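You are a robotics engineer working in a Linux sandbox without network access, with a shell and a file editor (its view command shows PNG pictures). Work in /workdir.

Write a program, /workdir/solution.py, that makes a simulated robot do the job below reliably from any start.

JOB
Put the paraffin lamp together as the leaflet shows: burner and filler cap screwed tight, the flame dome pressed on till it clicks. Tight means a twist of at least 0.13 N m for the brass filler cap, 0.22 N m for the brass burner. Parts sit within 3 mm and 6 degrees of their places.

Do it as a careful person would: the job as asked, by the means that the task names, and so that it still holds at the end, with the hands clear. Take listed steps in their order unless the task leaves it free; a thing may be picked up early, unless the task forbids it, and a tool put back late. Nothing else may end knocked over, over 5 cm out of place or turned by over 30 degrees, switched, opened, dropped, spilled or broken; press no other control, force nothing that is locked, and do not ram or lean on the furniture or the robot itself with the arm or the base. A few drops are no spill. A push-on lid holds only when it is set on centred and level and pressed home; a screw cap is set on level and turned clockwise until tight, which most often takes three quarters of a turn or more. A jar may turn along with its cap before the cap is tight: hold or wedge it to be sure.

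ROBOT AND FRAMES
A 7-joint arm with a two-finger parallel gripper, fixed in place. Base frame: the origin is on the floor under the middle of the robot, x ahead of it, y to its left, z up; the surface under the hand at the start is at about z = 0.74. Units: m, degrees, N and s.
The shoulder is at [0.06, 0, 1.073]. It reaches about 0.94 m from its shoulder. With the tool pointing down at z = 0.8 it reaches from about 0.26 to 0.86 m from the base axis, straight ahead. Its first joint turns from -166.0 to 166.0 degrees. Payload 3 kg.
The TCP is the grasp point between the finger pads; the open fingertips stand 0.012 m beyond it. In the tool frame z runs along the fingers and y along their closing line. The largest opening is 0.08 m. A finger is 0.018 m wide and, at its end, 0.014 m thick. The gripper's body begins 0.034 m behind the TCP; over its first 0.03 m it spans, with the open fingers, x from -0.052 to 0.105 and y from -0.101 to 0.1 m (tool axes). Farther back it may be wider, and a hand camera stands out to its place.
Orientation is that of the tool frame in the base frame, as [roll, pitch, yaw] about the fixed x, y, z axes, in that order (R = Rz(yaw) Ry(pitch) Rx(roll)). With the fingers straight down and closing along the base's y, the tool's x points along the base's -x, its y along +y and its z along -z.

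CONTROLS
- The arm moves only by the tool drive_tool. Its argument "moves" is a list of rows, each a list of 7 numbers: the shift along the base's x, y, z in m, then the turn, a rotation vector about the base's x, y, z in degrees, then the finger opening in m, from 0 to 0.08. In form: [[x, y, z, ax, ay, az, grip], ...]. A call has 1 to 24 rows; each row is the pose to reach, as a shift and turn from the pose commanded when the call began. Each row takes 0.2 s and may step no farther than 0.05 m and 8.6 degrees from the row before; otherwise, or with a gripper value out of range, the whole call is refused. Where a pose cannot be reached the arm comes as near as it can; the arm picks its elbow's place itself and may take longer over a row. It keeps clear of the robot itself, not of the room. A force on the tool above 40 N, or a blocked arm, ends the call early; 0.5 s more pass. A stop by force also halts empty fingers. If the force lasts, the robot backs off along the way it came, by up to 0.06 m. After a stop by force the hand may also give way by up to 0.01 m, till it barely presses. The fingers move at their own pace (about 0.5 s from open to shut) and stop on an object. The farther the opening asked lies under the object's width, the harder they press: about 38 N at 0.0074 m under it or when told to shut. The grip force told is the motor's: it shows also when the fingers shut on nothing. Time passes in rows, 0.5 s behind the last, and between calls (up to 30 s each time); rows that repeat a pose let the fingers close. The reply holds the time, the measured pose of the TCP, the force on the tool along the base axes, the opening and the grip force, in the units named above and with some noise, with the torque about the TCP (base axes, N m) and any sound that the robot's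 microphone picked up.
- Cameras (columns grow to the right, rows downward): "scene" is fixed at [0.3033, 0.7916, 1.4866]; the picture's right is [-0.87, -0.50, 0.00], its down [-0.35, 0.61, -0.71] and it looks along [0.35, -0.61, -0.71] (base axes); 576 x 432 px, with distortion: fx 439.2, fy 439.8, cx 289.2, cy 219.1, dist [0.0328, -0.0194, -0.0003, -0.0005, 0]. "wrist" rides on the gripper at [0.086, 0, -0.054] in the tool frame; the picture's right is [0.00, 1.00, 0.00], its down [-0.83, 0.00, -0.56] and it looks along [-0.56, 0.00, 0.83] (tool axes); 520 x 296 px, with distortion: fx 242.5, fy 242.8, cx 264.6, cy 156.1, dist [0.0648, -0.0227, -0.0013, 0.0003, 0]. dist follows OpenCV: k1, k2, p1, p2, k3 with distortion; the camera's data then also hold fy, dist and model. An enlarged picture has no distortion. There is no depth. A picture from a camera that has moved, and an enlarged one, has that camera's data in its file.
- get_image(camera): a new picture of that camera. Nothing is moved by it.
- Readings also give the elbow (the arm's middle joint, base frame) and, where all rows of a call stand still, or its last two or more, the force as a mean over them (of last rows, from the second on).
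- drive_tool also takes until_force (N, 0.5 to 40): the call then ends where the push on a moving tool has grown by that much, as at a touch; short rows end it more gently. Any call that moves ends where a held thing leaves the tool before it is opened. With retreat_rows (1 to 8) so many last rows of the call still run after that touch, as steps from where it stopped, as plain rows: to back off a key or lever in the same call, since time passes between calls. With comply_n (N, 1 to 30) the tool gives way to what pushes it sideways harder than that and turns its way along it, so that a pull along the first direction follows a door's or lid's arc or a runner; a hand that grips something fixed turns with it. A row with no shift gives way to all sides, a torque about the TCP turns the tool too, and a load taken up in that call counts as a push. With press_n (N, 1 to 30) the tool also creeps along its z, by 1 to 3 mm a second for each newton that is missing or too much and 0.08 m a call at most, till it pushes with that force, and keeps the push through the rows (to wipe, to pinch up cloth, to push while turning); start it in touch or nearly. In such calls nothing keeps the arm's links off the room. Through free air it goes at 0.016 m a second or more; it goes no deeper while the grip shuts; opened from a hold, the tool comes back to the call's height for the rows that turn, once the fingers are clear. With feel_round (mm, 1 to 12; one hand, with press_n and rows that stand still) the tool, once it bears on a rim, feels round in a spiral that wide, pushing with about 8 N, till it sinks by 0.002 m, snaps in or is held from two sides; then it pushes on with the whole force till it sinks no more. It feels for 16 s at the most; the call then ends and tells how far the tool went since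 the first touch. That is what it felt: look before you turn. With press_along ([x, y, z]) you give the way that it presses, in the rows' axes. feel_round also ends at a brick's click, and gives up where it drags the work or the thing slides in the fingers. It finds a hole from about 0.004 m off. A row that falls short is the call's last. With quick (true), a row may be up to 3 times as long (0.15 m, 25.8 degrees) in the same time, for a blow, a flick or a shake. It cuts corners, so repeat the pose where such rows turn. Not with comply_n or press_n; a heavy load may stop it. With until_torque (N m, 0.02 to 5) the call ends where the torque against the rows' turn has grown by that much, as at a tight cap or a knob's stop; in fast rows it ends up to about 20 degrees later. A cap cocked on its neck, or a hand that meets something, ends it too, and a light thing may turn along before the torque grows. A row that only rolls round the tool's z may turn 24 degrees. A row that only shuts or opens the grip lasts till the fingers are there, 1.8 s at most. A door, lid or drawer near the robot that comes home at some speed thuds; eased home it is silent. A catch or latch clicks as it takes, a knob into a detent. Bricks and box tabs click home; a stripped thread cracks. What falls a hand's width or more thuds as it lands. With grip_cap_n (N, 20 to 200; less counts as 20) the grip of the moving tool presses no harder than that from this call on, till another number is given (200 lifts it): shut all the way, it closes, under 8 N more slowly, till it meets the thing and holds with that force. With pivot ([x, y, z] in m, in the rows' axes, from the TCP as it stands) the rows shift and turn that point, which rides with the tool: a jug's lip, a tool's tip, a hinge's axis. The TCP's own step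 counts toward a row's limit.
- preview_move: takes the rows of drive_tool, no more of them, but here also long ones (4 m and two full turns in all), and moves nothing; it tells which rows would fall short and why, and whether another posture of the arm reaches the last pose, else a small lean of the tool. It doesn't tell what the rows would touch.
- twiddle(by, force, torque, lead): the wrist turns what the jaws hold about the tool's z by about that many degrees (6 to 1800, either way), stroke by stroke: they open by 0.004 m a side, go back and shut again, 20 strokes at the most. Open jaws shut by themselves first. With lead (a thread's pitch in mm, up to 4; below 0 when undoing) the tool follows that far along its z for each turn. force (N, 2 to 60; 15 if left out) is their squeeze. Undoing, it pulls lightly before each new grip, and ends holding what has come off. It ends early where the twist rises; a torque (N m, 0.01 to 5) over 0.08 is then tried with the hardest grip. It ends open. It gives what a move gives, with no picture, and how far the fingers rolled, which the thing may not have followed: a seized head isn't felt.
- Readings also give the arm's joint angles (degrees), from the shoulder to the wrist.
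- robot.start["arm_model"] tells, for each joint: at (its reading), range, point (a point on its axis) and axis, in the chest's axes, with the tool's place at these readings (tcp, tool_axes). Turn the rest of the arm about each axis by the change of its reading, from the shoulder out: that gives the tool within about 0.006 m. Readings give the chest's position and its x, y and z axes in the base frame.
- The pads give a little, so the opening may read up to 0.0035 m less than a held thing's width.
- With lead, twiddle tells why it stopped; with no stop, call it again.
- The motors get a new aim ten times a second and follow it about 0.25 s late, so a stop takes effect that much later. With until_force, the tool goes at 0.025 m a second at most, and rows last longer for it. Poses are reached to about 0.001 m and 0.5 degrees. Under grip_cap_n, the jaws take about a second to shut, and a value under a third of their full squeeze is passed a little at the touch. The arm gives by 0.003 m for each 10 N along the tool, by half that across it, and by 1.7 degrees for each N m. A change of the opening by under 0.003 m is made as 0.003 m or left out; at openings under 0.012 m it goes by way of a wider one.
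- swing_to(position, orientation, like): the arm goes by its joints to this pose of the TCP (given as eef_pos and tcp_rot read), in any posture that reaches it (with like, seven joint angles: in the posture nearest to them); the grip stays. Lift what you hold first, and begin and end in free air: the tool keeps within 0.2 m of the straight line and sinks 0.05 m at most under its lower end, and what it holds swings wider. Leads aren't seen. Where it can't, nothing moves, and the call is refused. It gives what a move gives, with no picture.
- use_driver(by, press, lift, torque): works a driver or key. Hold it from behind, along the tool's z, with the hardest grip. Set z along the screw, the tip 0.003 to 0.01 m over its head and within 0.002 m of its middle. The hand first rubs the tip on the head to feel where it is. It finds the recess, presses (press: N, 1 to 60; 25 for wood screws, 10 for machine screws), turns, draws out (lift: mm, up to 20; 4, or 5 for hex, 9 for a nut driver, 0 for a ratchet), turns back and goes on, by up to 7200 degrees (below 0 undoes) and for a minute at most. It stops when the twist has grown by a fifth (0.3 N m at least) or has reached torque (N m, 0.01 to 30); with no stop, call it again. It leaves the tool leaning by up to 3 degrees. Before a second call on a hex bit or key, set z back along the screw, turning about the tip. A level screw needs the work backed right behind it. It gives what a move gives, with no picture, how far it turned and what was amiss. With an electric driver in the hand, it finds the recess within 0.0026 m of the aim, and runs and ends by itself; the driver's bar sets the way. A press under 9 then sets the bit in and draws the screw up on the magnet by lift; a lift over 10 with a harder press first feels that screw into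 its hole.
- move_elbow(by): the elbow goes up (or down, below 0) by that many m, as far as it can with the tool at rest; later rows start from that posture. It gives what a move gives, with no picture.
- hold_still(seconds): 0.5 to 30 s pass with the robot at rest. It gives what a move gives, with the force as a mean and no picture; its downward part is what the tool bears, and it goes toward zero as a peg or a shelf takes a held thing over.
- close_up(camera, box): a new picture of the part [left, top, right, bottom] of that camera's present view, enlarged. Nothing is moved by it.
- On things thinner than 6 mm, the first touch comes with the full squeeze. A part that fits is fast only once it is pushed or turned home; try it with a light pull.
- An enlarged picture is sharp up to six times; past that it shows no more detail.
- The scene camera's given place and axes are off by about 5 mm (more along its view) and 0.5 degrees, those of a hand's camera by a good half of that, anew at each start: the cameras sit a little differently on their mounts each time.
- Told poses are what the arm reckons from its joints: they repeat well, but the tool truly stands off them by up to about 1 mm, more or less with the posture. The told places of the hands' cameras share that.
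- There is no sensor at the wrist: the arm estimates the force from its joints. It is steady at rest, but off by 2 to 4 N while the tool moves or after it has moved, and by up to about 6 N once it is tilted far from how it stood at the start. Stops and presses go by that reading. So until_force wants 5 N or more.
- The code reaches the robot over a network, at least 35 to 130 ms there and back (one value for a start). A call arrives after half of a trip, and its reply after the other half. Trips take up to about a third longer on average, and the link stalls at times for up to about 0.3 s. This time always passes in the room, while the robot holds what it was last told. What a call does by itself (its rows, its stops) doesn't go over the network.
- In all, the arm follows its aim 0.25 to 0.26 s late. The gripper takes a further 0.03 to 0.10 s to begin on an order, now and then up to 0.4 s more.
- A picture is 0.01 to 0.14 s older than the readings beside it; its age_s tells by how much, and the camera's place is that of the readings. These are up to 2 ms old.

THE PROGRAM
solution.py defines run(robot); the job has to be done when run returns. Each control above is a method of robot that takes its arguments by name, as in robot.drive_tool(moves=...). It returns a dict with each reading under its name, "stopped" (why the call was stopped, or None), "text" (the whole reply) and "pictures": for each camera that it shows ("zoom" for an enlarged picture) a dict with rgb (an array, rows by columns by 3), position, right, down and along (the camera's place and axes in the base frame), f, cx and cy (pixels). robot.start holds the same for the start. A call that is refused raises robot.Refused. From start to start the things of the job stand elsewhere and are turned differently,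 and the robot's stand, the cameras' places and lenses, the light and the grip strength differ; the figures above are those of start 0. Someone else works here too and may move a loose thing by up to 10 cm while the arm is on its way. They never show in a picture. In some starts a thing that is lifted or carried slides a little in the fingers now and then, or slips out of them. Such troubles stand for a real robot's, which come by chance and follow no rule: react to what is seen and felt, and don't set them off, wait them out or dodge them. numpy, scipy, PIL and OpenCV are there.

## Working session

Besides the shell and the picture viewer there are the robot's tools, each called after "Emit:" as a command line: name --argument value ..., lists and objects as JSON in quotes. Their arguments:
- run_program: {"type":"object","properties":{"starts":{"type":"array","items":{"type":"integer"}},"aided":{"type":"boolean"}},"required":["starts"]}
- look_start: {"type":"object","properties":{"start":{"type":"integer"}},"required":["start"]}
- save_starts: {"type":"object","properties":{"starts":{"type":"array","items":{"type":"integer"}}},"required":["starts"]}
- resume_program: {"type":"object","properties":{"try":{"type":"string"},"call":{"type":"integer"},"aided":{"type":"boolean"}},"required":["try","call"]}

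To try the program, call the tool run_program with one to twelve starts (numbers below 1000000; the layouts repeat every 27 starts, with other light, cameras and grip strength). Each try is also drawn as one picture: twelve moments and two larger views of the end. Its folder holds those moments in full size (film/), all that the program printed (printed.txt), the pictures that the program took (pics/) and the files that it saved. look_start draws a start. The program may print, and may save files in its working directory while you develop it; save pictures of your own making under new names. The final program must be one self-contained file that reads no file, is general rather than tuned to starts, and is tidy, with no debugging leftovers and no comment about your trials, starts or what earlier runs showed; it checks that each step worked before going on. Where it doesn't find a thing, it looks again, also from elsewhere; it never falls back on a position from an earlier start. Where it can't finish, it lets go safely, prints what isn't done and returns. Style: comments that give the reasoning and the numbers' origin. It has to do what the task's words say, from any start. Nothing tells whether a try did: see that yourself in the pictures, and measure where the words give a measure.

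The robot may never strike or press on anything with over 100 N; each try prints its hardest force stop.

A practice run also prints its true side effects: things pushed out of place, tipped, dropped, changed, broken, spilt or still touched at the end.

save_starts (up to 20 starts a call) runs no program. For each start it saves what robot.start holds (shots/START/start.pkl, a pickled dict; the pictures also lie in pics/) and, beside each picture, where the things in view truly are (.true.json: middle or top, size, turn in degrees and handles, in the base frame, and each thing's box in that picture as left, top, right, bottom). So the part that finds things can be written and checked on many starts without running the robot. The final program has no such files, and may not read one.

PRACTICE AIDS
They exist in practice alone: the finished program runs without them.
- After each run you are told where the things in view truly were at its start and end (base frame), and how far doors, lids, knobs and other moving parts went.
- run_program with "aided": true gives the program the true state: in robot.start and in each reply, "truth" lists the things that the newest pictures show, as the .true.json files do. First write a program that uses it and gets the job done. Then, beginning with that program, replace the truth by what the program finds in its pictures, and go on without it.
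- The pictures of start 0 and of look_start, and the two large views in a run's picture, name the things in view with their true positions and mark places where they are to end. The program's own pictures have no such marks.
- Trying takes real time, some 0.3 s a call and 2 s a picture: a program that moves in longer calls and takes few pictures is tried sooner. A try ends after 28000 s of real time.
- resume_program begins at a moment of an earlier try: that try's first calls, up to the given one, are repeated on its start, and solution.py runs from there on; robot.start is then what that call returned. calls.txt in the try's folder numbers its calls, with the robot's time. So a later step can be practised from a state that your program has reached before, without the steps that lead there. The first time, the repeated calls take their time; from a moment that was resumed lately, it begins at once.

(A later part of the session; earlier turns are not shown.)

```bash
cd /workdir && cat src/c_vision.py src/d_find.py
```

```text
# ---------------------------------------------------------------------------------------------
# Seeing

def box_hides(box, points, eye):
    ends = (box - eye)[:, None] / (points - eye + 1e-12)
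    enter, leave = ends.min(0).max(1), ends.max(0).min(1)
    return (enter < leave) & (enter < 1) & (leave > 0)


class View:
    """An undistorted picture with its camera; tool is the tool's pose if it is the wrist's."""

    def __init__(self, picture, camera, grey, tool=None, opening=OPEN):
        self.rgb, self.grey = picture["rgb"], grey
        self.f, self.centre = picture["f"], np.array([picture["cx"], picture["cy"]])
        self.camera, self.tool, self.opening = camera, tool, opening
        self.size = np.array(self.rgb.shape[1::-1])
        # The root makes edges in shadow count about as much as those in the light.
        self.tone = np.sqrt(self.rgb.astype(np.float32))
        self.smooth = cv2.GaussianBlur(self.tone, (0, 0), 0.8)
        self.fields = {}

    def project(self, points):
        v = self.camera.into(points)
        return self.centre + self.f * v[..., :2] / np.maximum(v[..., 2:], 1e-3)

    def inside(self, pixels, border=2):
        return ((pixels >= border) & (pixels <= self.size - 1 - border)).all(-1)

    def scale(self, point):
        """Pixels per metre at a point."""
        return self.f / max(self.camera.into(point)[2], 0.02)

    def normals(self, points, tangents):
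        along = unit(self.project(points + tangents * 1e-4) - self.project(points))
        return np.stack([-along[..., 1], along[..., 0]], -1)

    def shows(self, points, others):
        """Which of the points lie in the picture, behind neither a finger nor another thing."""
        shown = self.inside(self.project(points))
        if self.tool is not None:
            for box in hand_boxes(self.opening)[:4] + np.array([[-0.4], [0.4]]) * MM:
                shown &= ~box_hides(box, self.tool.into(points), self.tool.into(self.camera.p))
        sights = unit(points - self.camera.p)
        for other in others:
            aside = np.linalg.norm(np.cross(other.middle - self.camera.p, sights), axis=1)
            if (aside < other.shape.reach).any():
                shown &= ~other.shape.hides(other.pose.into(points), other.pose.into(self.camera.p))
        return shown

    def outline(self, shape, pose, others=()):
        """The points and tangents of the shape's outline that this picture can show."""
        points, tangents = shape.outline(pose.into(self.camera.p))
        points, tangents = pose.out(points), tangents @ pose.R.T
        shown = self.shows(points, others)
        return points[shown], tangents[shown]

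    def cover(self, shape, pose, others=()):
        """The share of the outline that is neither hidden nor out of the picture."""
        whole = len(shape.outline(pose.into(self.camera.p))[0])
        return len(self.outline(shape, pose, others)[0]) / max(whole, 1)

    def likeness(self, part, pose, others=()):
        """From 0 to 1: how well the colour there suits the part, give or take light and shadow."""
        faces = part.shape.faces
        faces = pose.out(faces[~part.shape.hides(faces, pose.into(self.camera.p))])
        u, v = np.rint(self.project(faces[self.shows(faces, others)])).astype(int).T
        if len(u) < 5:
            return 0.0
        red, green, blue = np.log((self.rgb[v, u] + 4.0) / self.grey).T
        tint = np.median([red - green, blue - green, (red + green + blue) / 3], 1)
        return 1 / (1 + (((tint - part.tint) / [0.3, 0.35, 1.0]) ** 4).sum())

    def field(self, slack):
        """Each pixel's edge direction as (cos, sin) of twice its angle, spread over slack pixels.

        Its length levels off at 1 for clear edges, so faint ones count nearly as much as strong
        ones, and grain and crossing edges cancel out.
        """
        level = max(0, int(round(2 * np.log2(max(slack, 1e-3)))))
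        if level not in self.fields:
            slack = 2 ** (level / 2)
            tone = cv2.GaussianBlur(self.tone, (0, 0), 0.7 + 0.15 * slack)
            gx, gy = cv2.Sobel(tone, -1, 1, 0), cv2.Sobel(tone, -1, 0, 1)
            xx, yy, xy = (gx * gx).sum(2), (gy * gy).sum(2), (gx * gy).sum(2)
            grain = np.percentile((xx + yy)[::3, ::3], 40)
            field = np.dstack([xx - yy, 2 * xy]) / (xx + yy + 10 * grain + 0.05)[..., None]
            self.fields[level] = cv2.GaussianBlur(field.astype(np.float32), (0, 0), 0.6 * slack)
        return self.fields[level]

    def agreement(self, pixels, normals, slack):
        """How well edges run through the pixels with these normals: the mean, from -1 to 1."""
        u, v = np.moveaxis(np.clip(np.rint(pixels), 0, self.size - 1).astype(int), -1, 0)
        field, (nx, ny) = self.field(slack)[v, u], np.moveaxis(normals, -1, 0)
        score = field[..., 0] * (nx * nx - ny * ny) + field[..., 1] * 2 * nx * ny
        return (score * self.inside(pixels)).mean(-1)

    def edges(self, points, tangents, reach):
        """Seeks the edge within reach pixels across the outline at each point.

        Gives its offset, its weight from 0 to 1, and how the offset changes as the point shifts.
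        """
        pixels, normals = self.project(points), self.normals(points, tangents)
        steps = span(reach + 1, 0.5)
        across = pixels[:, None] + steps[:, None] * normals[:, None]
        strip = 0
        for aside in (-2, 0, 2):
            at = (across + aside * normals[:, None, ::-1] * [-1, 1]).astype(np.float32)
            strip = strip + cv2.remap(self.smooth, at, None, cv2.INTER_LINEAR,
                                      borderMode=cv2.BORDER_REPLICATE) / 3
        slope, steps = np.linalg.norm(strip[:, 2:] - strip[:, :-2], axis=2), steps[2:-2]
        before, here, after = slope[:, :-2], slope[:, 1:-1], slope[:, 2:]
        peaks = here * ((here >= before) & (here > after))
        best = np.argmax(np.sqrt(peaks) * np.exp(-1.4 * (steps / reach) ** 2), 1)
        best = np.arange(len(points)), best
        bend = np.minimum(before - 2 * here + after, -1e-6)[best]
        offset = steps[best[1]] + 0.25 * np.clip((before - after)[best] / bend, -2, 2)
        v = self.camera.into(points)
        pull = np.c_[normals, -(normals * v[:, :2]).sum(1) / v[:, 2]] * self.f / v[:, 2:]
        return offset, np.clip(peaks[best] / 0.2 - 0.25, 0, 1), pull @ self.camera.R.T


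def stitch(tiles):
    """Blends a square of enlargements, listed from the top left to the bottom right."""
    first, middle, last = tiles[0], tiles[len(tiles) // 2], tiles[-1]
    centre = first.centre * middle.f / first.f - 8  # a border where the lens leaves gaps
    size = (centre + (last.size - last.centre) * middle.f / last.f - 8).astype(int).tolist()
    total = 0
    for tile in tiles:
        weight = np.outer(*map(np.hanning, tile.size[::-1]))[..., None]
        scale = middle.f / tile.f
        layers = np.dstack([tile.rgb * weight, weight]).astype(np.float32)
        total = total + cv2.warpAffine(layers, np.c_[np.eye(2) * scale, centre - scale * tile.centre], size)
    rgb = (total[..., :3] / np.maximum(total[..., 3:], 1e-12)).astype(np.uint8)
    picture = {"rgb": rgb, "f": middle.f, "cx": centre[0], "cy": centre[1]}
    return View(picture, middle.camera, middle.grey, middle.tool, middle.opening)


def leverage(pull, points, about):
    """Pixels of offset per metre of shift and per degree of turn in the frame `about`."""
    return np.c_[pull @ about.R, np.cross(points - about.p, pull) @ about.R * np.pi / 180]


def adjust(J, offset, weight, sigma, so_far):
    """A robust least-squares step, held back by the spread sigma expected of each unknown."""
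    step = np.zeros(J.shape[1])
    for _ in range(8):
        # Neighbouring points share their errors, so each counts for a quarter.
        w = 0.25 * weight / (1 + ((offset - J @ step) / 0.8) ** 2)
        step = np.linalg.solve((J.T * w) @ J + np.diag(1 / sigma ** 2),
                               (J.T * w) @ offset - so_far / sigma ** 2)
    return step


def scan(shape, pose, about, view, changes, slack, others=()):
    """Scores the outline for each of the changes of pose; slack is their spacing in metres."""
    points, tangents = view.outline(shape, pose, others)
    if len(points) < 12:
        return np.zeros(len(changes))
    keep = np.linspace(0, len(points) - 1, min(len(points), 160)).astype(int)
    points, tangents = points[keep], tangents[keep]
    normals = view.normals(points, tangents)
    if changes[:, 3:].any():
        points = about.out(about.into(points) @ turn(changes[:, 3:]).transpose(0, 2, 1))
    pixels = view.project(points + (changes[:, :3] @ about.R.T)[:, None])
    return view.agreement(pixels, normals, 0.6 * slack * view.scale(pose.p))


def fit(shape, pose, about, views, sigma, search=(0,) * 6, others=()):
    """Lays the shape over the pictures. Gives its pose and the share of its outline on edges.

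    sigma and search hold, for the shifts and turns in the frame `about`, the expected error and
    the range that is combed first on ever finer grids.
    """
    sigma, search = np.maximum(sigma, 1e-7), np.array(search, float)
    metres = np.r_[1, 1, 1, [np.radians(shape.reach)] * 3]  # what a unit of each moves the outline
    pixel = 1 / max(view.scale(pose.p) for view in views)
    while (search * metres).max() > 1.5 * pixel:
        slack = max(pixel, 0.1 * MM)
        while np.prod(2 * np.round(search * metres / slack) + 1) > 5000:
            slack *= 1.2
        changes = grid(*[span(half, step) for half, step in zip(search, slack / metres)])
        score = sum(scan(shape, pose, about, view, changes, slack, others) for view in views)
        pose = pose.moved(changes[score.argmax()], about)
        if slack <= max(1.5 * pixel, 0.1 * MM):
            break
        search = np.minimum(search / 2, 1.5 * slack / metres)
    start, change, share = pose, np.zeros(6), 0.0
    for reach in (4, 3, 2, 2):
        rows = []
        for view in views:
            points, tangents = view.outline(shape, pose, others)
            if len(points):
                offset, weight, pull = view.edges(points, tangents, reach)
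                rows.append(np.c_[leverage(pull, points, about), offset, weight])
        if sum(map(len, rows)) < 25:
            return pose, 0.0
        rows = np.vstack(rows)
        share = np.mean((np.abs(rows[:, 6]) < 1) * np.minimum(2 * rows[:, 7], 1))
        change = change + adjust(rows[:, :6], rows[:, 6], rows[:, 7], sigma, change)
        pose = start.moved(change, about)
    return pose, share


class Eyes:
    """Takes the pictures and knows where the wrist camera truly sits."""

    def __init__(self, robot, arm):
        self.robot, self.arm = robot, arm
        self.lenses = robot.start["pictures"]
        self.told_mount = arm.tool.inverse() * self.told(self.lenses["wrist"])
        self.mount = self.told_mount
        # Each camera starts with mostly the grey table in view, which gives its colour cast.
        self.grey = {name: np.median(lens["rgb"], (0, 1)) for name, lens in self.lenses.items()}

    @staticmethod
    def told(picture):
        axes = np.array([picture["right"], picture["down"], picture["along"]]).T
        return Pose(picture["position"], Rotation.from_matrix(axes).as_matrix())

    def take(self, camera, box=None):
        """A view of the box in that camera's picture; enlargements come free of distortion."""
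        height, width = self.lenses[camera]["rgb"].shape[:2]
        box = [0, 0, width, height] if box is None else [int(round(edge)) for edge in box]
        if camera == "scene":
            picture = self.robot.close_up(camera=camera, box=box)["pictures"]["zoom"]
            return View(picture, self.told(picture), self.grey[camera])
        # A picture is older than the pose told with it, and the arm now and then creeps by half
        # a millimetre, so only a picture counts before which the tool has stood still.
        for _ in range(4):
            picture = self.robot.close_up(camera=camera, box=box)["pictures"]["zoom"]
            before, tool = self.arm.tool, self.told(picture) * self.told_mount.inverse()
            self.arm.tool = tool
            if np.linalg.norm(tool.p - before.p) < 0.22 * MM:
                break
        return View(picture, tool * self.mount, self.grey[camera], tool, self.arm.opening)

    def panorama(self):
        """The wrist camera's whole view, put together from nine overlapping enlargements."""
        size = np.array(self.lenses["wrist"]["rgb"].shape[1::-1])
        tiles = [self.take("wrist", np.r_[corner, corner + 5] * np.tile(size, 2) / 13)
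                 for corner in grid([0, 4, 8], [0, 4, 8])]
        return stitch(tiles)

    def zoom(self, points, margin, camera="wrist"):
        """A view that holds the points with a margin in metres.

        A pixel is kept as large as the 0.2 mm to which the profiles are known.
        """
        lens = self.lenses[camera]
        size = np.array(lens["rgb"].shape[1::-1])
        v = (self.arm.tool * self.mount if camera == "wrist" else self.told(lens)).into(points)
        depth = np.maximum(v[:, 2:], 0.02)
        flat = np.clip(v[:, :2] / depth, -1.2, 1.2)
        r2 = (flat ** 2).sum(1, keepdims=True)
        flat = flat * (1 + lens["dist"][0] * r2 + lens["dist"][1] * r2 ** 2)
        pixels, border = lens["f"] * flat + [lens["cx"], lens["cy"]], lens["f"] * margin / depth
        low = np.clip((pixels - border).min(0), 0, size)
        high = np.clip((pixels + border).max(0), 0, size)
        least = max(1 / 6, 0.2 * MM * lens["f"] / depth.mean())
        half = size / 2 * np.clip(((high - low) / size).max(), least, 1)
        middle = np.clip((low + high) / 2, half, size - half)
        return self.take(camera, np.r_[middle - half, middle + half])

    def calibrate(self, parts, views):
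        """Solves for the camera's mount and the parts' places from views on all sides of them."""
        about, start, places = self.mount, self.mount, [part.pose for part in parts]
        # The mount is off by about 3 mm and 0.3 degrees.
        sigma = np.r_[[4 * MM] * 3, [0.5] * 3, [10 * MM] * 3 * len(parts)]
        change = np.zeros(len(sigma))
        for first in (True, False, False, False, False):
            rows = []
            for view, (k, part) in itertools.product(views, enumerate(parts)):
                pose = part.pose
                if first:  # until the mount is known, each picture has to be matched by itself
                    pose, share = fit(part.shape, pose, Pose(part.middle), [view],
                                      [5 * MM] * 3 + [0] * 3, [14 * MM] * 2 + [3 * MM, 0, 0, 0])
                    if share < 0.4:
                        continue
                points, tangents = view.outline(part.shape, pose)
                if len(points):
                    offset, weight, pull = view.edges(points, tangents, 3)
                    J = np.zeros((len(points), len(sigma)))
                    J[:, :6] = -leverage(pull, points, view.tool * about)
                    J[:, 6 + 3 * k:9 + 3 * k] = pull
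                    rows.append(np.c_[J, offset + pull @ (pose.p - part.pose.p), weight])
            if not rows:
                return 0.0
            rows = np.vstack(rows)
            change += adjust(rows[:, :-2], rows[:, -2], rows[:, -1], sigma, change)
            self.mount = start.moved(change[:6], about)
            for view in views:
                view.camera = view.tool * self.mount
            for part, place, shift in zip(parts, places, change[6:].reshape(-1, 3)):
                part.pose = Pose(place.p + shift)
        return np.mean((np.abs(rows[:, -2]) < 1.5) * np.minimum(2 * rows[:, -1], 1))


# ---------------------------------------------------------------------------------------------
# Finding

def best_of(leads):
    return max(leads, key=lambda lead: lead[0], default=(0.0, None))


class Finder:
    """Finds things by combing the table with their outlines. A lead is a score and a pose."""

    SURE = 0.6   # things mostly score 0.65 to 0.95 where they are, and under 0.55 elsewhere
    FAIR = 0.45  # enough for a thing in shadow or partly hidden, if nothing suits better
    CELL = 0.06  # an outline is drawn once for a square this wide

    def __init__(self, kit, linkage):
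        self.kit, self.linkage = kit, linkage

    def judge(self, part, pose, views, shift, turns=(0, 0, 0)):
        """The lead for the part after fitting it within that shift and those turns of the pose."""
        shape, others = part.shape, self.kit.placed(but=part)
        pose, share = fit(shape, pose, Pose(pose.out(shape.middle), pose.R), views,
                          [3 * MM] * 3 + list(turns), [shift, shift, 0, *turns], others)
        along = [scan(shape, pose, pose, view, np.zeros((1, 6)), 1.5 / view.scale(pose.p), others)[0]
                 for view in views]
        score = np.sqrt(share * max(0, *along))
        if not self.kit.sits(part, pose):  # there it is half hidden and mirrors the tank's green
            seen = min(1, 1.2 * max(view.cover(shape, pose, others) for view in views))
            score *= np.sqrt(seen) * max(view.likeness(part, pose, others) for view in views)
        return score, pose

    def rests(self, part, tumbled):
        """Ways in which the thing may stand, with its middle over the origin."""
        kit, shape = self.kit, part.shape
        if part is kit.board:
            return [Pose(UP * 4 * MM, turn(UP * yaw)) for yaw in range(0, 180, 6)]
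        if part is kit.leaflet:  # an A3 sheet that leans back
            facing = self.linkage.polar(kit.tank.pose.p)[0] + span(45, 5)
            return [Pose(UP * 0.131, turn(UP * yaw) @ turn([0, -58, 0])) for yaw in facing]
        if part is kit.cork and not tumbled:  # on the table, or on its board
            return [Pose(UP * 0), Pose(UP * 14 * MM)]
        ways = [(0, 0)]
        if tumbled:
            step = 30 if shape.reach < 0.035 else 15
            ways += [(180, 0), *itertools.product((30, 60, 90, 120), range(0, 360, step))]
        turns = [turn(UP * yaw) @ turn([0, tilt, 0]) for tilt, yaw in ways]
        return [Pose(np.r_[-R[:2] @ shape.middle, -(shape.skin @ R[2]).min()], R) for R in turns]

    def spots(self, part, within):
        """The cells of the table, and of the tank's top, within that distance of its last place."""
        kit = self.kit
        spots = grid(span(1.2, self.CELL), span(1.2, self.CELL), [TABLE])
        near, far = (0.7, 1.2) if part is kit.leaflet else (0.25, 0.97)
        distance = self.linkage.polar(spots)[1]
        spots = spots[(distance > near) & (distance < far)]
        if part.fell:
            top = grid(span(self.CELL, self.CELL), span(self.CELL, self.CELL), [kit.filler.seat])
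            spots = np.vstack([spots, kit.tank.pose.p + top])
        if part is kit.board and part.pose is None:  # it carries the cork washer
            part, within = kit.cork, 0.02
        if part.pose is not None:
            spots = spots[np.linalg.norm((spots - part.middle)[:, :2], axis=1) < within + self.CELL]
        return spots

    def comb(self, part, view, spots, tumbled):
        """The five best leads that one view gives for the part around these spots."""
        shape, others = part.shape, self.kit.placed(but=part)
        rests = self.rests(part, tumbled)
        step = 3 * MM if len(rests) < 3 else max(4 * MM, shape.reach / 25)
        shifts = grid(span(self.CELL / 2, step), span(self.CELL / 2, step), *[[0]] * 4)
        leads = []
        for spot, rest in itertools.product(spots[view.inside(view.project(spots), -30)], rests):
            pose = Pose(spot + rest.p, rest.R)
            score = scan(shape, pose, Pose(pose.p), view, shifts, step)
            leads.append((score.max(), Pose(pose.p + shifts[score.argmax(), :3], rest.R)))
        leads = sorted(leads, key=lambda lead: -lead[0])[:40 + len(leads) // 20]
        leads.sort(key=lambda lead: -lead[0] * view.likeness(part, lead[1])
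                   * view.cover(shape, lead[1], others) ** 0.5)
        turns = (0, 0, 3) if isinstance(shape, Slab) else (15 * tumbled, 15 * tumbled, 0)
        return [self.judge(part, pose, [view], step, turns) for _, pose in leads[:5]]

    def find(self, part, views, within, tumbled=False):
        """Looks for the thing where it was, then around there; tells if it has been found."""
        def best(leads):
            missed = lambda pose: sum(np.linalg.norm(pose.out(part.shape.middle) - place) < 0.02
                                      for place in part.missed)
            return best_of((score * (0.75 if missed(pose) else 1), pose) for score, pose in leads)

        leads = [self.judge(part, part.pose, [view], 12 * MM) for view in views if part.pose]
        if best(leads)[0] < self.SURE:
            spots = self.spots(part, within)
            leads += [lead for view in views for lead in self.comb(part, view, spots, tumbled)]
        score, pose = best(leads)
        dbg('find', part.name, '%.2f' % score, None if pose is None else (mm(pose.p), round(pose.tilt)), tru(part))
        if score > self.FAIR:
            sunk = max(0, TABLE - pose.out(part.shape.skin)[:, 2].min())
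            part.pose = Pose(pose.p + UP * sunk, pose.R)
        return score > self.FAIR

    def find_lamp(self, views, within):
        """Finds the tank, and how it is turned: its filler neck stands 53 mm from its axis."""
        kit, tank = self.kit, self.kit.tank
        riders = {part: part.pose for part in kit.all if part.on_lamp and part is not tank}
        floor = TABLE if tank.pose is None else tank.pose.p[2]
        for part in riders:
            part.pose = None  # they go wherever the tank has gone
        found = self.find(tank, views, within)
        if found:
            top = kit.cap if kit.cap.on_lamp else kit.filler
            ways, scores = Shape.ring(53 * MM, top.seat, 120)[0], 0
            for view in views:
                pose = self.judge(tank, tank.pose, [view], 12 * MM)[1]
                scores += scan(top.shape, pose, Pose(pose.p), view, np.c_[ways, 0 * ways], 2 * MM)
            tank.pose = Pose(np.r_[tank.pose.p[:2], floor])
            for part in riders:
                aside = ways[scores.argmax(), :2] * (part in (kit.filler, kit.red, kit.cap))
                riders[part] = Pose(tank.pose.p + np.r_[aside, part.seat])
            dbg('filler', mm(riders[kit.filler].p), np.sort(scores)[[-1, -8]] * 100)
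        for part, pose in riders.items():
            part.pose = pose
        return found

    def settle(self, part, pose, views):
        """The lead after fitting place, height and tilt to close views from two sides."""
        shape, others = part.shape, self.kit.placed(but=part)
        middle = pose.out(shape.middle)
        first, second = sorted(views, key=lambda view: -view.cover(shape, pose, others))
        # One picture fixes the line of sight on which it lies, the other the place on that line.
        sight = Pose(middle, turn(swing(UP, unit(first.camera.p - middle))))
        for pictures, search in (([first], [0.022, 0.022, 0]), (views, [2 * MM, 2 * MM, 0.025])):
            pose = fit(shape, pose, sight, pictures, [3 * MM] * 3 + [0] * 3, search + [0] * 3, others)[0]
        return self.judge(part, pose, views, 1.5 * MM, (15, 15, 0))

    def study(self, part, views):
        """Finds how the part stands from two close views; tells if it is there."""
        shape = part.shape
        leads = [best_of([self.judge(part, part.pose, views, 1.5 * MM, (5, 5, 0)),
                          self.settle(part, part.pose, views)])]
        if leads[0][0] < self.SURE or part.fell and not self.kit.sits(part, leads[0][1]):
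            spot = np.r_[part.middle[:2], max(TABLE, part.skin[:, 2].min())]
            poses = [pose for view in views for _, pose in self.comb(part, view, spot[None], True)[:2]]
            flip = Pose(2 * shape.middle, turn([180, 0, 0]))
            leads += [self.settle(part, pose, views) for pose in poses]
            leads += [self.settle(part, best_of(leads)[1] * flip, views)]
            # A pose that explains more edges wins: a cap's top would also fit over its mouth.
            others = self.kit.placed(but=part)
            count = lambda pose: sum(len(view.outline(shape, pose, others)[0]) for view in views)
            leads = [max(leads, key=lambda lead: (lead[0] - 0.45) * count(lead[1]))]
            if leads[0][1].tilt > 90 and part in (self.kit.red, self.kit.cork):
                leads = [(leads[0][0], leads[0][1] * flip)]  # a washer has no wrong side
        score, pose = leads[0]
        dbg('study', part.name, '%.2f' % score, mm(pose.p), 'moved', mm(pose.p - part.pose.p), 'tilt %.1f' % pose.tilt, tru(part))
        if score > 0.5:
            part.pose = pose
        return score > 0.5
```

```bash
cd /workdir && cat src/e_plan.py; sed -n 1,260p src/f_job.py
```

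```text
# ---------------------------------------------------------------------------------------------
# Planning

class Planner:
    """Chooses stances and paths that the arm reaches and that keep it clear of the things."""

    def __init__(self, arm, kit):
        self.arm, self.kit, self.linkage = arm, kit, arm.linkage
        self.charts = {}

    def gap(self, points, but=None):
        """Distance of the points from the nearest thing."""
        gap = np.full(points.shape[:-1], 1.0, np.float32)
        for part in self.kit.placed(but=self.arm.held):
            if part is not but:
                if self.charts.get(part, [None])[0] is not part.pose:
                    self.charts[part] = part.pose, part.shape.gaps(part.pose)
                gap = np.minimum(gap, self.charts[part][1](points))
        return gap

    def rate(self, stances, opening, but=None, load=True):
        """For each stance: the least gap of hand, load and arm (-1 if out of reach), and a strain.

        The fingers may come near the table and the part `but`; load tells if the held part counts.
        """
        angles, joints, met = self.linkage.solve(stances)
        gaps = np.full(len(stances), -1.0)
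        if met.any():
            R, p = attitude(stances[met]).transpose(0, 2, 1), stances[met, None, :3]
            fingers, body = ((box_skin(boxes) @ R + p).astype(np.float32)
                             for boxes in np.split(hand_boxes(opening), [4]))
            found = [self.gap(fingers, but), self.gap(body), body[..., 2] - TABLE]
            if load and self.arm.held:
                found.append(self.gap(self.arm.in_hand.out(self.arm.held.shape.skin) @ R + p))
            # The forearm and the wrist, as balls of 0.07 m.
            elbow, wrist = joints[met, 3:4], joints[met, 5:6]
            flange = joints[met, 6:7] - 0.08 * R[:, 2:]
            forearm = elbow + np.linspace(0, 1, 7)[:, None] * (wrist - elbow)
            balls = np.concatenate([forearm, (wrist + flange) / 2, flange], 1)
            found += [self.gap(balls) - 0.07, balls[..., 2] - TABLE - 0.07]
            gaps[met] = np.concatenate(found, 1).min(1)
        # An arm that is nearly straight or near a joint's end is less exact and less free.
        strain = np.maximum(0, 50 - angles[:, 3]) + np.maximum(0, 25 - self.linkage.spare(angles))
        return gaps, strain / 17

    def yaws(self, place, step=10):
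        """The yaws that the wrist's last joint allows there."""
        return self.linkage.polar(place)[0] + np.arange(-110, 201, step)

    def choose(self, stances, cost, opening, lift=0, but=None, least=2 * MM):
        """The cheapest stance that is clear, also when raised by lift, or None.

        Stances to which the hand is let down are rated 4 mm higher: it may end in touch.
        """
        gaps, strain = self.rate(raised(stances, min(lift, 4 * MM)), opening, but, load=not lift)
        cost = cost + strain + 4 * np.maximum(0, 1 - gaps / 0.02) ** 2
        cost += np.abs(stances[:, 3] - self.arm.aim[3]) / 600
        usable = np.flatnonzero(gaps > least)
        if len(usable) and lift:
            usable = usable[self.rate(raised(stances[usable], lift), opening)[0] > least]
        return stances[usable[cost[usable].argmin()]] if len(usable) else None

    def sweep(self, place, opening, part):
        """The widest range of yaws, high end first, that the upright tool can roll through there."""
        yaws = self.yaws(place, 5)[::-1]
        stances = np.c_[np.tile(place, (len(yaws), 1)), yaws, np.zeros((len(yaws), 2))]
        clear = self.rate(raised(stances, 4 * MM), opening, part)[0] > 3 * MM
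        runs = [yaws[list(run)] for free, run in
                itertools.groupby(range(len(yaws)), clear.__getitem__) if free]
        run = max(runs, key=len, default=[])
        if len(run) < 8:
            raise Trouble(f"the hand has no room to turn the {part.name}")
        return run[0], run[-1]

    def free_spot(self, near):
        """Bare table near that point, between the lamp's bearing and the middle of the reach."""
        bearing, radius = grid(self.linkage.polar(self.kit.tank.pose.p)[0] + span(30, 2),
                               np.arange(0.42, 0.67, 0.02)).T
        spots = self.linkage.place(bearing, radius, TABLE)
        crowding = np.maximum(0, 0.13 - self.gap(spots))  # room for the hand's half width
        return spots[np.argmin(10 * crowding + np.linalg.norm(spots - near, axis=1))]

    def route(self, goal):
        """A path to the goal: up, around the shoulder at the lowest clear height, and down."""
        start, opening = self.arm.aim, max(self.arm.grip, self.arm.opening)
        (a0, a1), (r0, r1) = self.linkage.polar(np.array([start, goal]))
        distance = np.linalg.norm(goal[:2] - start[:2])
        share = np.linspace(0, 1, 2 + int(distance / 0.025 + abs(goal[3] - start[3]) / 12))
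        lowest = min(start[2], goal[2])
        if distance > 0.15 and not self.arm.held:  # over the chimney, even if it has been moved
            lowest = max(lowest, TABLE + 0.18)
        best = None
        for extra, inward in itertools.product(np.arange(0, 0.33, 0.02), (0, 0.04)):
            path = start + share[:, None] * (goal - start)
            radius = r0 + share * (r1 - r0) - inward * np.minimum(1, 3 * np.sin(np.pi * share))
            path[:, :3] = self.linkage.place(a0 + share * (a1 - a0), radius,
                                             np.maximum(path[:, 2], lowest + extra))
            gap = self.rate(path, opening)[0].min()
            if best is None or gap > best[0] + MM:
                best = gap, path
            if gap > 0.022:
                break
        if best[0] < 2 * MM:
            raise Trouble("there is no clear way for the arm")
        return np.vstack([best[1], goal])

# ---------------------------------------------------------------------------------------------
# The job

LEVEL = np.zeros(3)  # no yaw and no lean


class Job:
    def __init__(self, robot):
        self.robot = robot
        self.kit = Kit()
        self.arm = Arm(robot)
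        self.eyes = Eyes(robot, self.arm)
        self.finder = Finder(self.kit, self.arm.linkage)
        self.planner = Planner(self.arm, self.kit)
        self.seen = None  # the held part's pose in the tool frame, as a free fit gives it
        # The work lies around the point at which the scene camera looks.
        scene = Eyes.told(self.eyes.lenses["scene"])
        self.bearing = self.arm.linkage.polar(
            scene.p + scene.axis * (TABLE - scene.p[2]) / scene.axis[2])[0]

    # Looking

    def travel(self, goal):
        if not self.arm.follow(self.planner.route(goal)):
            raise Trouble(f"the arm was stopped on its way ({self.arm.reply['stopped']})")
        self.arm.trim()
        self.arm.lift_elbow()

    def rise(self, bearing, radius=0.45):
        """Goes to where the hand is clear of everything and its camera overlooks the table."""
        self.travel(np.r_[self.arm.linkage.place(bearing, radius, TABLE + 0.42), bearing, 0, 12])

    def survey(self):
        """Finds all things from above, or checks that they are still where they were."""
        kit, finder = self.kit, self.finder
        missing = [part for part in kit.all if part is kit.tank or not part.on_lamp]
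        views = []
        for again, (radius, offsets) in enumerate(((0.45, (-30, 0, 30)), (0.58, (-42, -14, 14, 42)),
                                                   (0.36, (-60, -20, 20, 60)))):
            nearer_end = self.arm.linkage.polar(self.arm.tool.p)[0] > self.bearing
            for offset in sorted(offsets, reverse=nearer_end):
                self.rise(self.bearing + offset, radius)
                views.append(self.eyes.panorama())
            within = 2.0 if again else 0.2  # things are moved by 0.1 m at most, but they may roll
            for part in list(missing):
                if part is kit.tank:
                    found = finder.find_lamp(views, within)
                elif part is kit.leaflet:
                    found = kit.tank.pose and finder.find(part, [self.eyes.take("scene")], within)
                else:
                    found = finder.find(part, views, within, part.fell or again == 2 and part in kit.order)
                if found or part in (kit.block, kit.board):
                    missing.remove(part)
            if not missing:
                break
            views = views[-len(offsets):] if again else []
        for part in missing:
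            if part is not kit.leaflet and part.pose is None:
                raise Trouble(f"the {part.name} was not found")
        return views

    def viewpoint(self, part, target, distance, bearing=0, tilt=0, slant=(0, 0)):
        """Brings the wrist camera to look at the target, as near as can be to the way asked.

        bearing is the hand's yaw from the arm's, tilt its lean, slant the target's angle off the
        middle of the picture.
        """
        wanted = self.arm.linkage.polar(target)[0] + bearing
        yaw, lean, extra = grid(self.planner.yaws(target, 20), [-30, -20, -10, 0, 10, 20],
                                [0, 0.02, 0.05, 0.1, 0.16]).T
        stances = np.c_[np.zeros((len(yaw), 3)), yaw, 0 * yaw, lean]
        sight = turn([*slant, 0])[:, 2] * (distance + extra[:, None])
        sight = self.eyes.mount.out(sight * np.linspace(0, 1, 12)[:, None, None])
        sight = np.einsum("nij,knj->kni", attitude(stances), sight)
        stances[:, :3] = target - sight[-1]
        blocked = (self.planner.gap(stances[:, :3] + sight[:-2], but=part) == 0).any(0)
        cost = abs(yaw - wanted) / 40 + abs(lean + tilt) / 15 + extra / 0.04 + 4 * blocked
        stance = self.planner.choose(stances, cost, OPEN, least=0.012)
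        if stance is None:
            raise Trouble(f"the camera cannot be brought to look at the {part.name}")
        self.travel(stance)

    def calibrate(self):
        """Looks at the tank's two necks from all sides to find how the wrist camera sits."""
        tank, necks = self.kit.tank, [self.kit.neck, self.kit.filler]
        views = []
        for bearing, tilt, distance, slant in (
                (0, -20, 0.25, (0, 0)), (-90, 0, 0.15, (0, 20)), (-90, 0, 0.125, (-16, 0)),
                (0, 20, 0.15, (0, 0)), (90, 0, 0.15, (0, 20)), (90, 0, 0.125, (-16, 0)),
                (180, 0, 0.15, (0, 0))):
            self.viewpoint(necks[0], necks[0].middle, distance, bearing, tilt, slant)
            views.append(self.eyes.zoom(tank.pose.out(Shape.ring(0.07, 0.08, 12)[0]), 0.012))
            views += [self.eyes.zoom(neck.skin, 0.016) for neck in necks]
        share = self.eyes.calibrate([tank, *necks], views)
        dbg('calibrated %.2f' % share, mm(self.eyes.mount.p - self.eyes.told_mount.p), Rotation.from_matrix((self.eyes.told_mount.inverse() * self.eyes.mount).R).as_rotvec(degrees=True) * 10, mm(tank.pose.p), mm(necks[0].pose.p), mm(necks[1].pose.p), tru(tank))
        if share < 0.7:
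            self.eyes.mount = self.eyes.told_mount
            raise Trouble("the pictures of the tank do not agree")

    def locate(self, part):
        """Takes a close look at the part from two sides."""
        views = []
        nearer = 1 if self.arm.aim[3] > self.arm.linkage.polar(part.middle)[0] + 20 else -1
        for side in (nearer, -nearer):
            self.viewpoint(part, part.middle, 0.17 + part.shape.reach, 20 + 45 * side)
            views.append(self.eyes.zoom(part.skin, 0.025))
        if not self.finder.study(part, views):
            part.missed.append(part.middle)
            part.fell = part.fell or len(part.missed) > 1
            raise Trouble(f"the {part.name} is not where it was")

    def measure(self, part, within, steady=False):
        """Measures the place of a part whose height and tilt are known; gives the picture.

        One slanting picture mixes up height and distance. If the part should have been steady,
        a small change along the line of sight is put down mostly to its height, which the two
        close views give half as well as its place.
        """
        view = self.eyes.zoom(part.skin, within + 3 * MM)
        level = [within, within, 0, 0, 0, 0]
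        pose, share = fit(part.shape, part.pose, Pose(part.middle), [view], level, level,
                          self.kit.placed(but=part))
        change, sight = pose.p - part.pose.p, part.middle - view.camera.p
        if steady and np.linalg.norm(change) < 1.5 * MM:
            weighed = sight * [1, 1, 0.25]
            pose.p -= sight * (weighed @ change) / (weighed @ sight)
        dbg('measure', part.name, mm(pose.p), 'moved', mm(change), 'share %.2f' % share, tru(part))
        if share < 0.45:
            raise Trouble(f"the {part.name} is not where it was")
        part.pose = pose
        return view

    # Holding

    def grasps(self, part):
        """Stances that put the pads on the part's gripping band, and their costs."""
        pose, yaws = part.pose, self.planner.yaws(part.pose.p)
        leans = [0, 4, -4, 8, -8, 13, -13, 19, 25, 32, 40]
        if pose.tilt > 45:
            leans += [-19, -24]
        elif part is self.kit.shade:  # the chimney will pass through it, beside the hand
            leans = [60]
        if 4 < pose.tilt < 172:  # the closing line has to be level and square to its axis
            square = np.degrees(np.arctan2(pose.axis[1], pose.axis[0])) + span(360, 180)
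            yaws = square[(square > yaws[0] - 25) & (square < yaws[-1] + 25)]
        yaw, lean, side = grid(yaws, leans, sorted({-part.side, part.side})).T
        stances = np.c_[np.zeros((len(yaw), 3)), yaw, 0 * yaw, lean]
        R = attitude(stances)
        extent = lambda way: PAD * np.abs(way @ R[..., ::2]).sum(1)  # of a pad, from its middle
        pads = pose.p + pose.axis * (part.low + extent(pose.axis))[:, None] + R[..., 1] * side[:, None]
        pads[:, 2] = np.maximum(pads[:, 2], part.skin[:, 2].min() + 0.4 * MM + extent(UP))
        stances[:, :3] = pads - R @ PAD_MIDDLE
        if pose.tilt > 45:  # the hand can lean farther to the side that lifts its camera
            axis = DOWN @ (pose.axis @ R).T
            return stances, np.abs(np.degrees(np.arctan2(-axis[0], axis[2])) - 20) / 10
        return stances, np.abs(lean) / (4 if part.shape.height < 0.01 else 12)

    def pick(self, part):
        """Grips the part, lifts it and finds how it sits in the fingers."""
        arm, upright = self.arm, part.pose.tilt < 4
        if upright:
            part.pose = Pose(part.pose.p)
        width = part.width if upright or part.side else 2 * part.shape.radius
        opening = min(width + 0.014, OPEN)
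        stances, cost = self.grasps(part)
        clear = np.ptp(part.skin[:, 2]) - part.low * upright + 0.008
        stance = self.planner.choose(stances, cost, opening, clear + 0.032, but=part)
        if stance is None:
            raise Trouble(f"the hand has no room to grip the {part.name}")
        dbg('grasp', part.name, mm(stance))
        offset = stance - np.r_[part.pose.p, LEVEL]
        self.travel(raised(stance, clear + 0.032))
        self.measure(part, 4 * MM, steady=True)
        stance = offset + np.r_[part.pose.p, LEVEL]
        arm.grip = opening
        arm.go(raised(stance, clear), 0.015)
        arm.trim()
        if not arm.feel(raised(stance, 4 * MM), 5 * MM, 8):
            raise Trouble(f"the fingers met something over the {part.name}")
        if part.low < MM and upright:
            # A washer is too thin to trust the pictures for its height: the tips feel for it.
            touched = not arm.feel(raised(stance, -3 * MM), 0.7 * MM, 5)
            dbg('touch', touched, mm(arm.stance - stance))
            if not touched or arm.stance[2] > stance[2] + 2 * MM:
                raise Trouble(f"the fingers did not come down beside the {part.name}")
            arm.go(np.r_[stance[:2], arm.stance[2] + 0.3 * MM, stance[3:]])
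        elif not arm.feel(stance):
            arm.go(raised(arm.aim, 0.5 * MM))
        self.measure(part, MM, steady=True)
        arm.fingers(part.width - part.squeeze)
        dbg('gripped', arm.opening * 1000, arm.reply['gripper_force'], mm(arm.stance - stance))
        if upright:  # the pads shift it as they close, the wide ring by several millimetres
            view = self.measure(part, 8 * MM)
        else:  # the pads may have turned it
            view = self.eyes.zoom(part.skin, 5 * MM)
            part.pose = self.finder.judge(part, part.pose, [view], 3 * MM, (12, 12, 0))[1]
        arm.held, arm.in_hand = part, view.tool.inverse() * part.pose
        self.seen = self.fit_held(view, arm.in_hand)[0]
        dbg('in hand', mm(arm.in_hand.p), 'seen', mm(self.seen.p - arm.in_hand.p), swing(arm.in_hand.axis, self.seen.axis))
        if not arm.go(raised(arm.aim, 0.03), 0.012):
            raise Trouble(f"the {part.name} could not be lifted ({arm.reply['stopped']})")
        arm.trim()
        self.check_held()

    def fit_held(self, view, guess, shift=0.0, twist=0.0, free=1.0):
        """Flat pads let a part slide along them and turn about the closing line, but little else."""
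        pose, share = fit(self.arm.held.shape, view.tool * guess, view.tool * Pose(PAD_MIDDLE), [view],
                          free * np.array([2 * MM, 0.5 * MM, 2 * MM, 1, 3, 0]),
                          [shift, 0, shift, 0, twist, 0])
        return view.tool.inverse() * pose, share

    def check_held(self):
        """Looks at the part in the fingers and takes note if it has slid; tells if it has."""
        arm, part = self.arm, self.arm.held
        view = self.eyes.zoom(part.skin, 8 * MM)
        unmoved = self.fit_held(view, self.seen, free=0)[1]
        seen, share = max((self.fit_held(view, self.seen, shift, twist) for shift, twist in
                           ((0, 0), (3 * MM, 5), (10 * MM, 20))), key=lambda result: result[1])
        change = seen * self.seen.inverse()
        dbg('held', part.name, mm(seen.p - self.seen.p), swing(self.seen.axis, seen.axis), 'share %.2f was %.2f' % (share, unmoved), 'o %.1f' % (arm.opening * 1000), mm(part.middle[:2]), '%.1f' % (part.pose.p[2] * 1000), tru(part))
        if share < 0.45:
            raise Trouble(f"the {part.name} is no longer seen in the fingers")
        # Other fits are often nearly as good, so only a clearly better one counts.
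        if share < unmoved + 0.15:
            return False
        dbg('SLID')
        self.seen, arm.in_hand = seen, change * arm.in_hand
        part.pose = arm.tool * arm.in_hand
        return True

    def upright(self, foot, yaws):
        """Stances that hold the part upright with its foot at that point."""
        stances = np.zeros((len(yaws), 6))
        stances[:, 3], stances[:, 4:] = yaws, swing(DOWN @ self.arm.in_hand.axis, UP)[:2]
        stances[:, :3] = foot - attitude(stances) @ self.arm.in_hand.p
        return stances

    def let_go(self, lift):
        arm = self.arm
        arm.held = arm.in_hand = None
        arm.fingers(arm.opening + 7 * MM)
        arm.go(raised(arm.aim, lift), 0.015)
        arm.trim()
        arm.fingers(OPEN)

    def set_down(self):
        """Stands the held part on the table, as nearly upright as the hand can lean."""
        arm, part = self.arm, self.arm.held
        spot = self.planner.free_spot(part.middle)
        level = self.upright(spot, [0])[0, 4:]
        leans = np.vstack([grid([0], span(75, 5)), level])
        stances = np.array([np.r_[spot, yaw, lean] for yaw in self.planner.yaws(spot, 30) for lean in leans])
        R = attitude(stances)
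        stances[:, :2] -= (R @ arm.in_hand.out(part.shape.middle))[:, :2]
        depth = -(R[:, 2] @ arm.in_hand.out(part.shape.skin).T).min(1)
        body = -(R[:, 2] @ box_skin(hand_boxes(OPEN)[4:]).T).min(1)
        fall = np.maximum(0, body + 3 * MM - depth)
        stances[:, 2] += depth + fall
        tilt = np.degrees(np.arccos(np.clip(R[:, 2] @ arm.in_hand.axis, -1, 1)))
```

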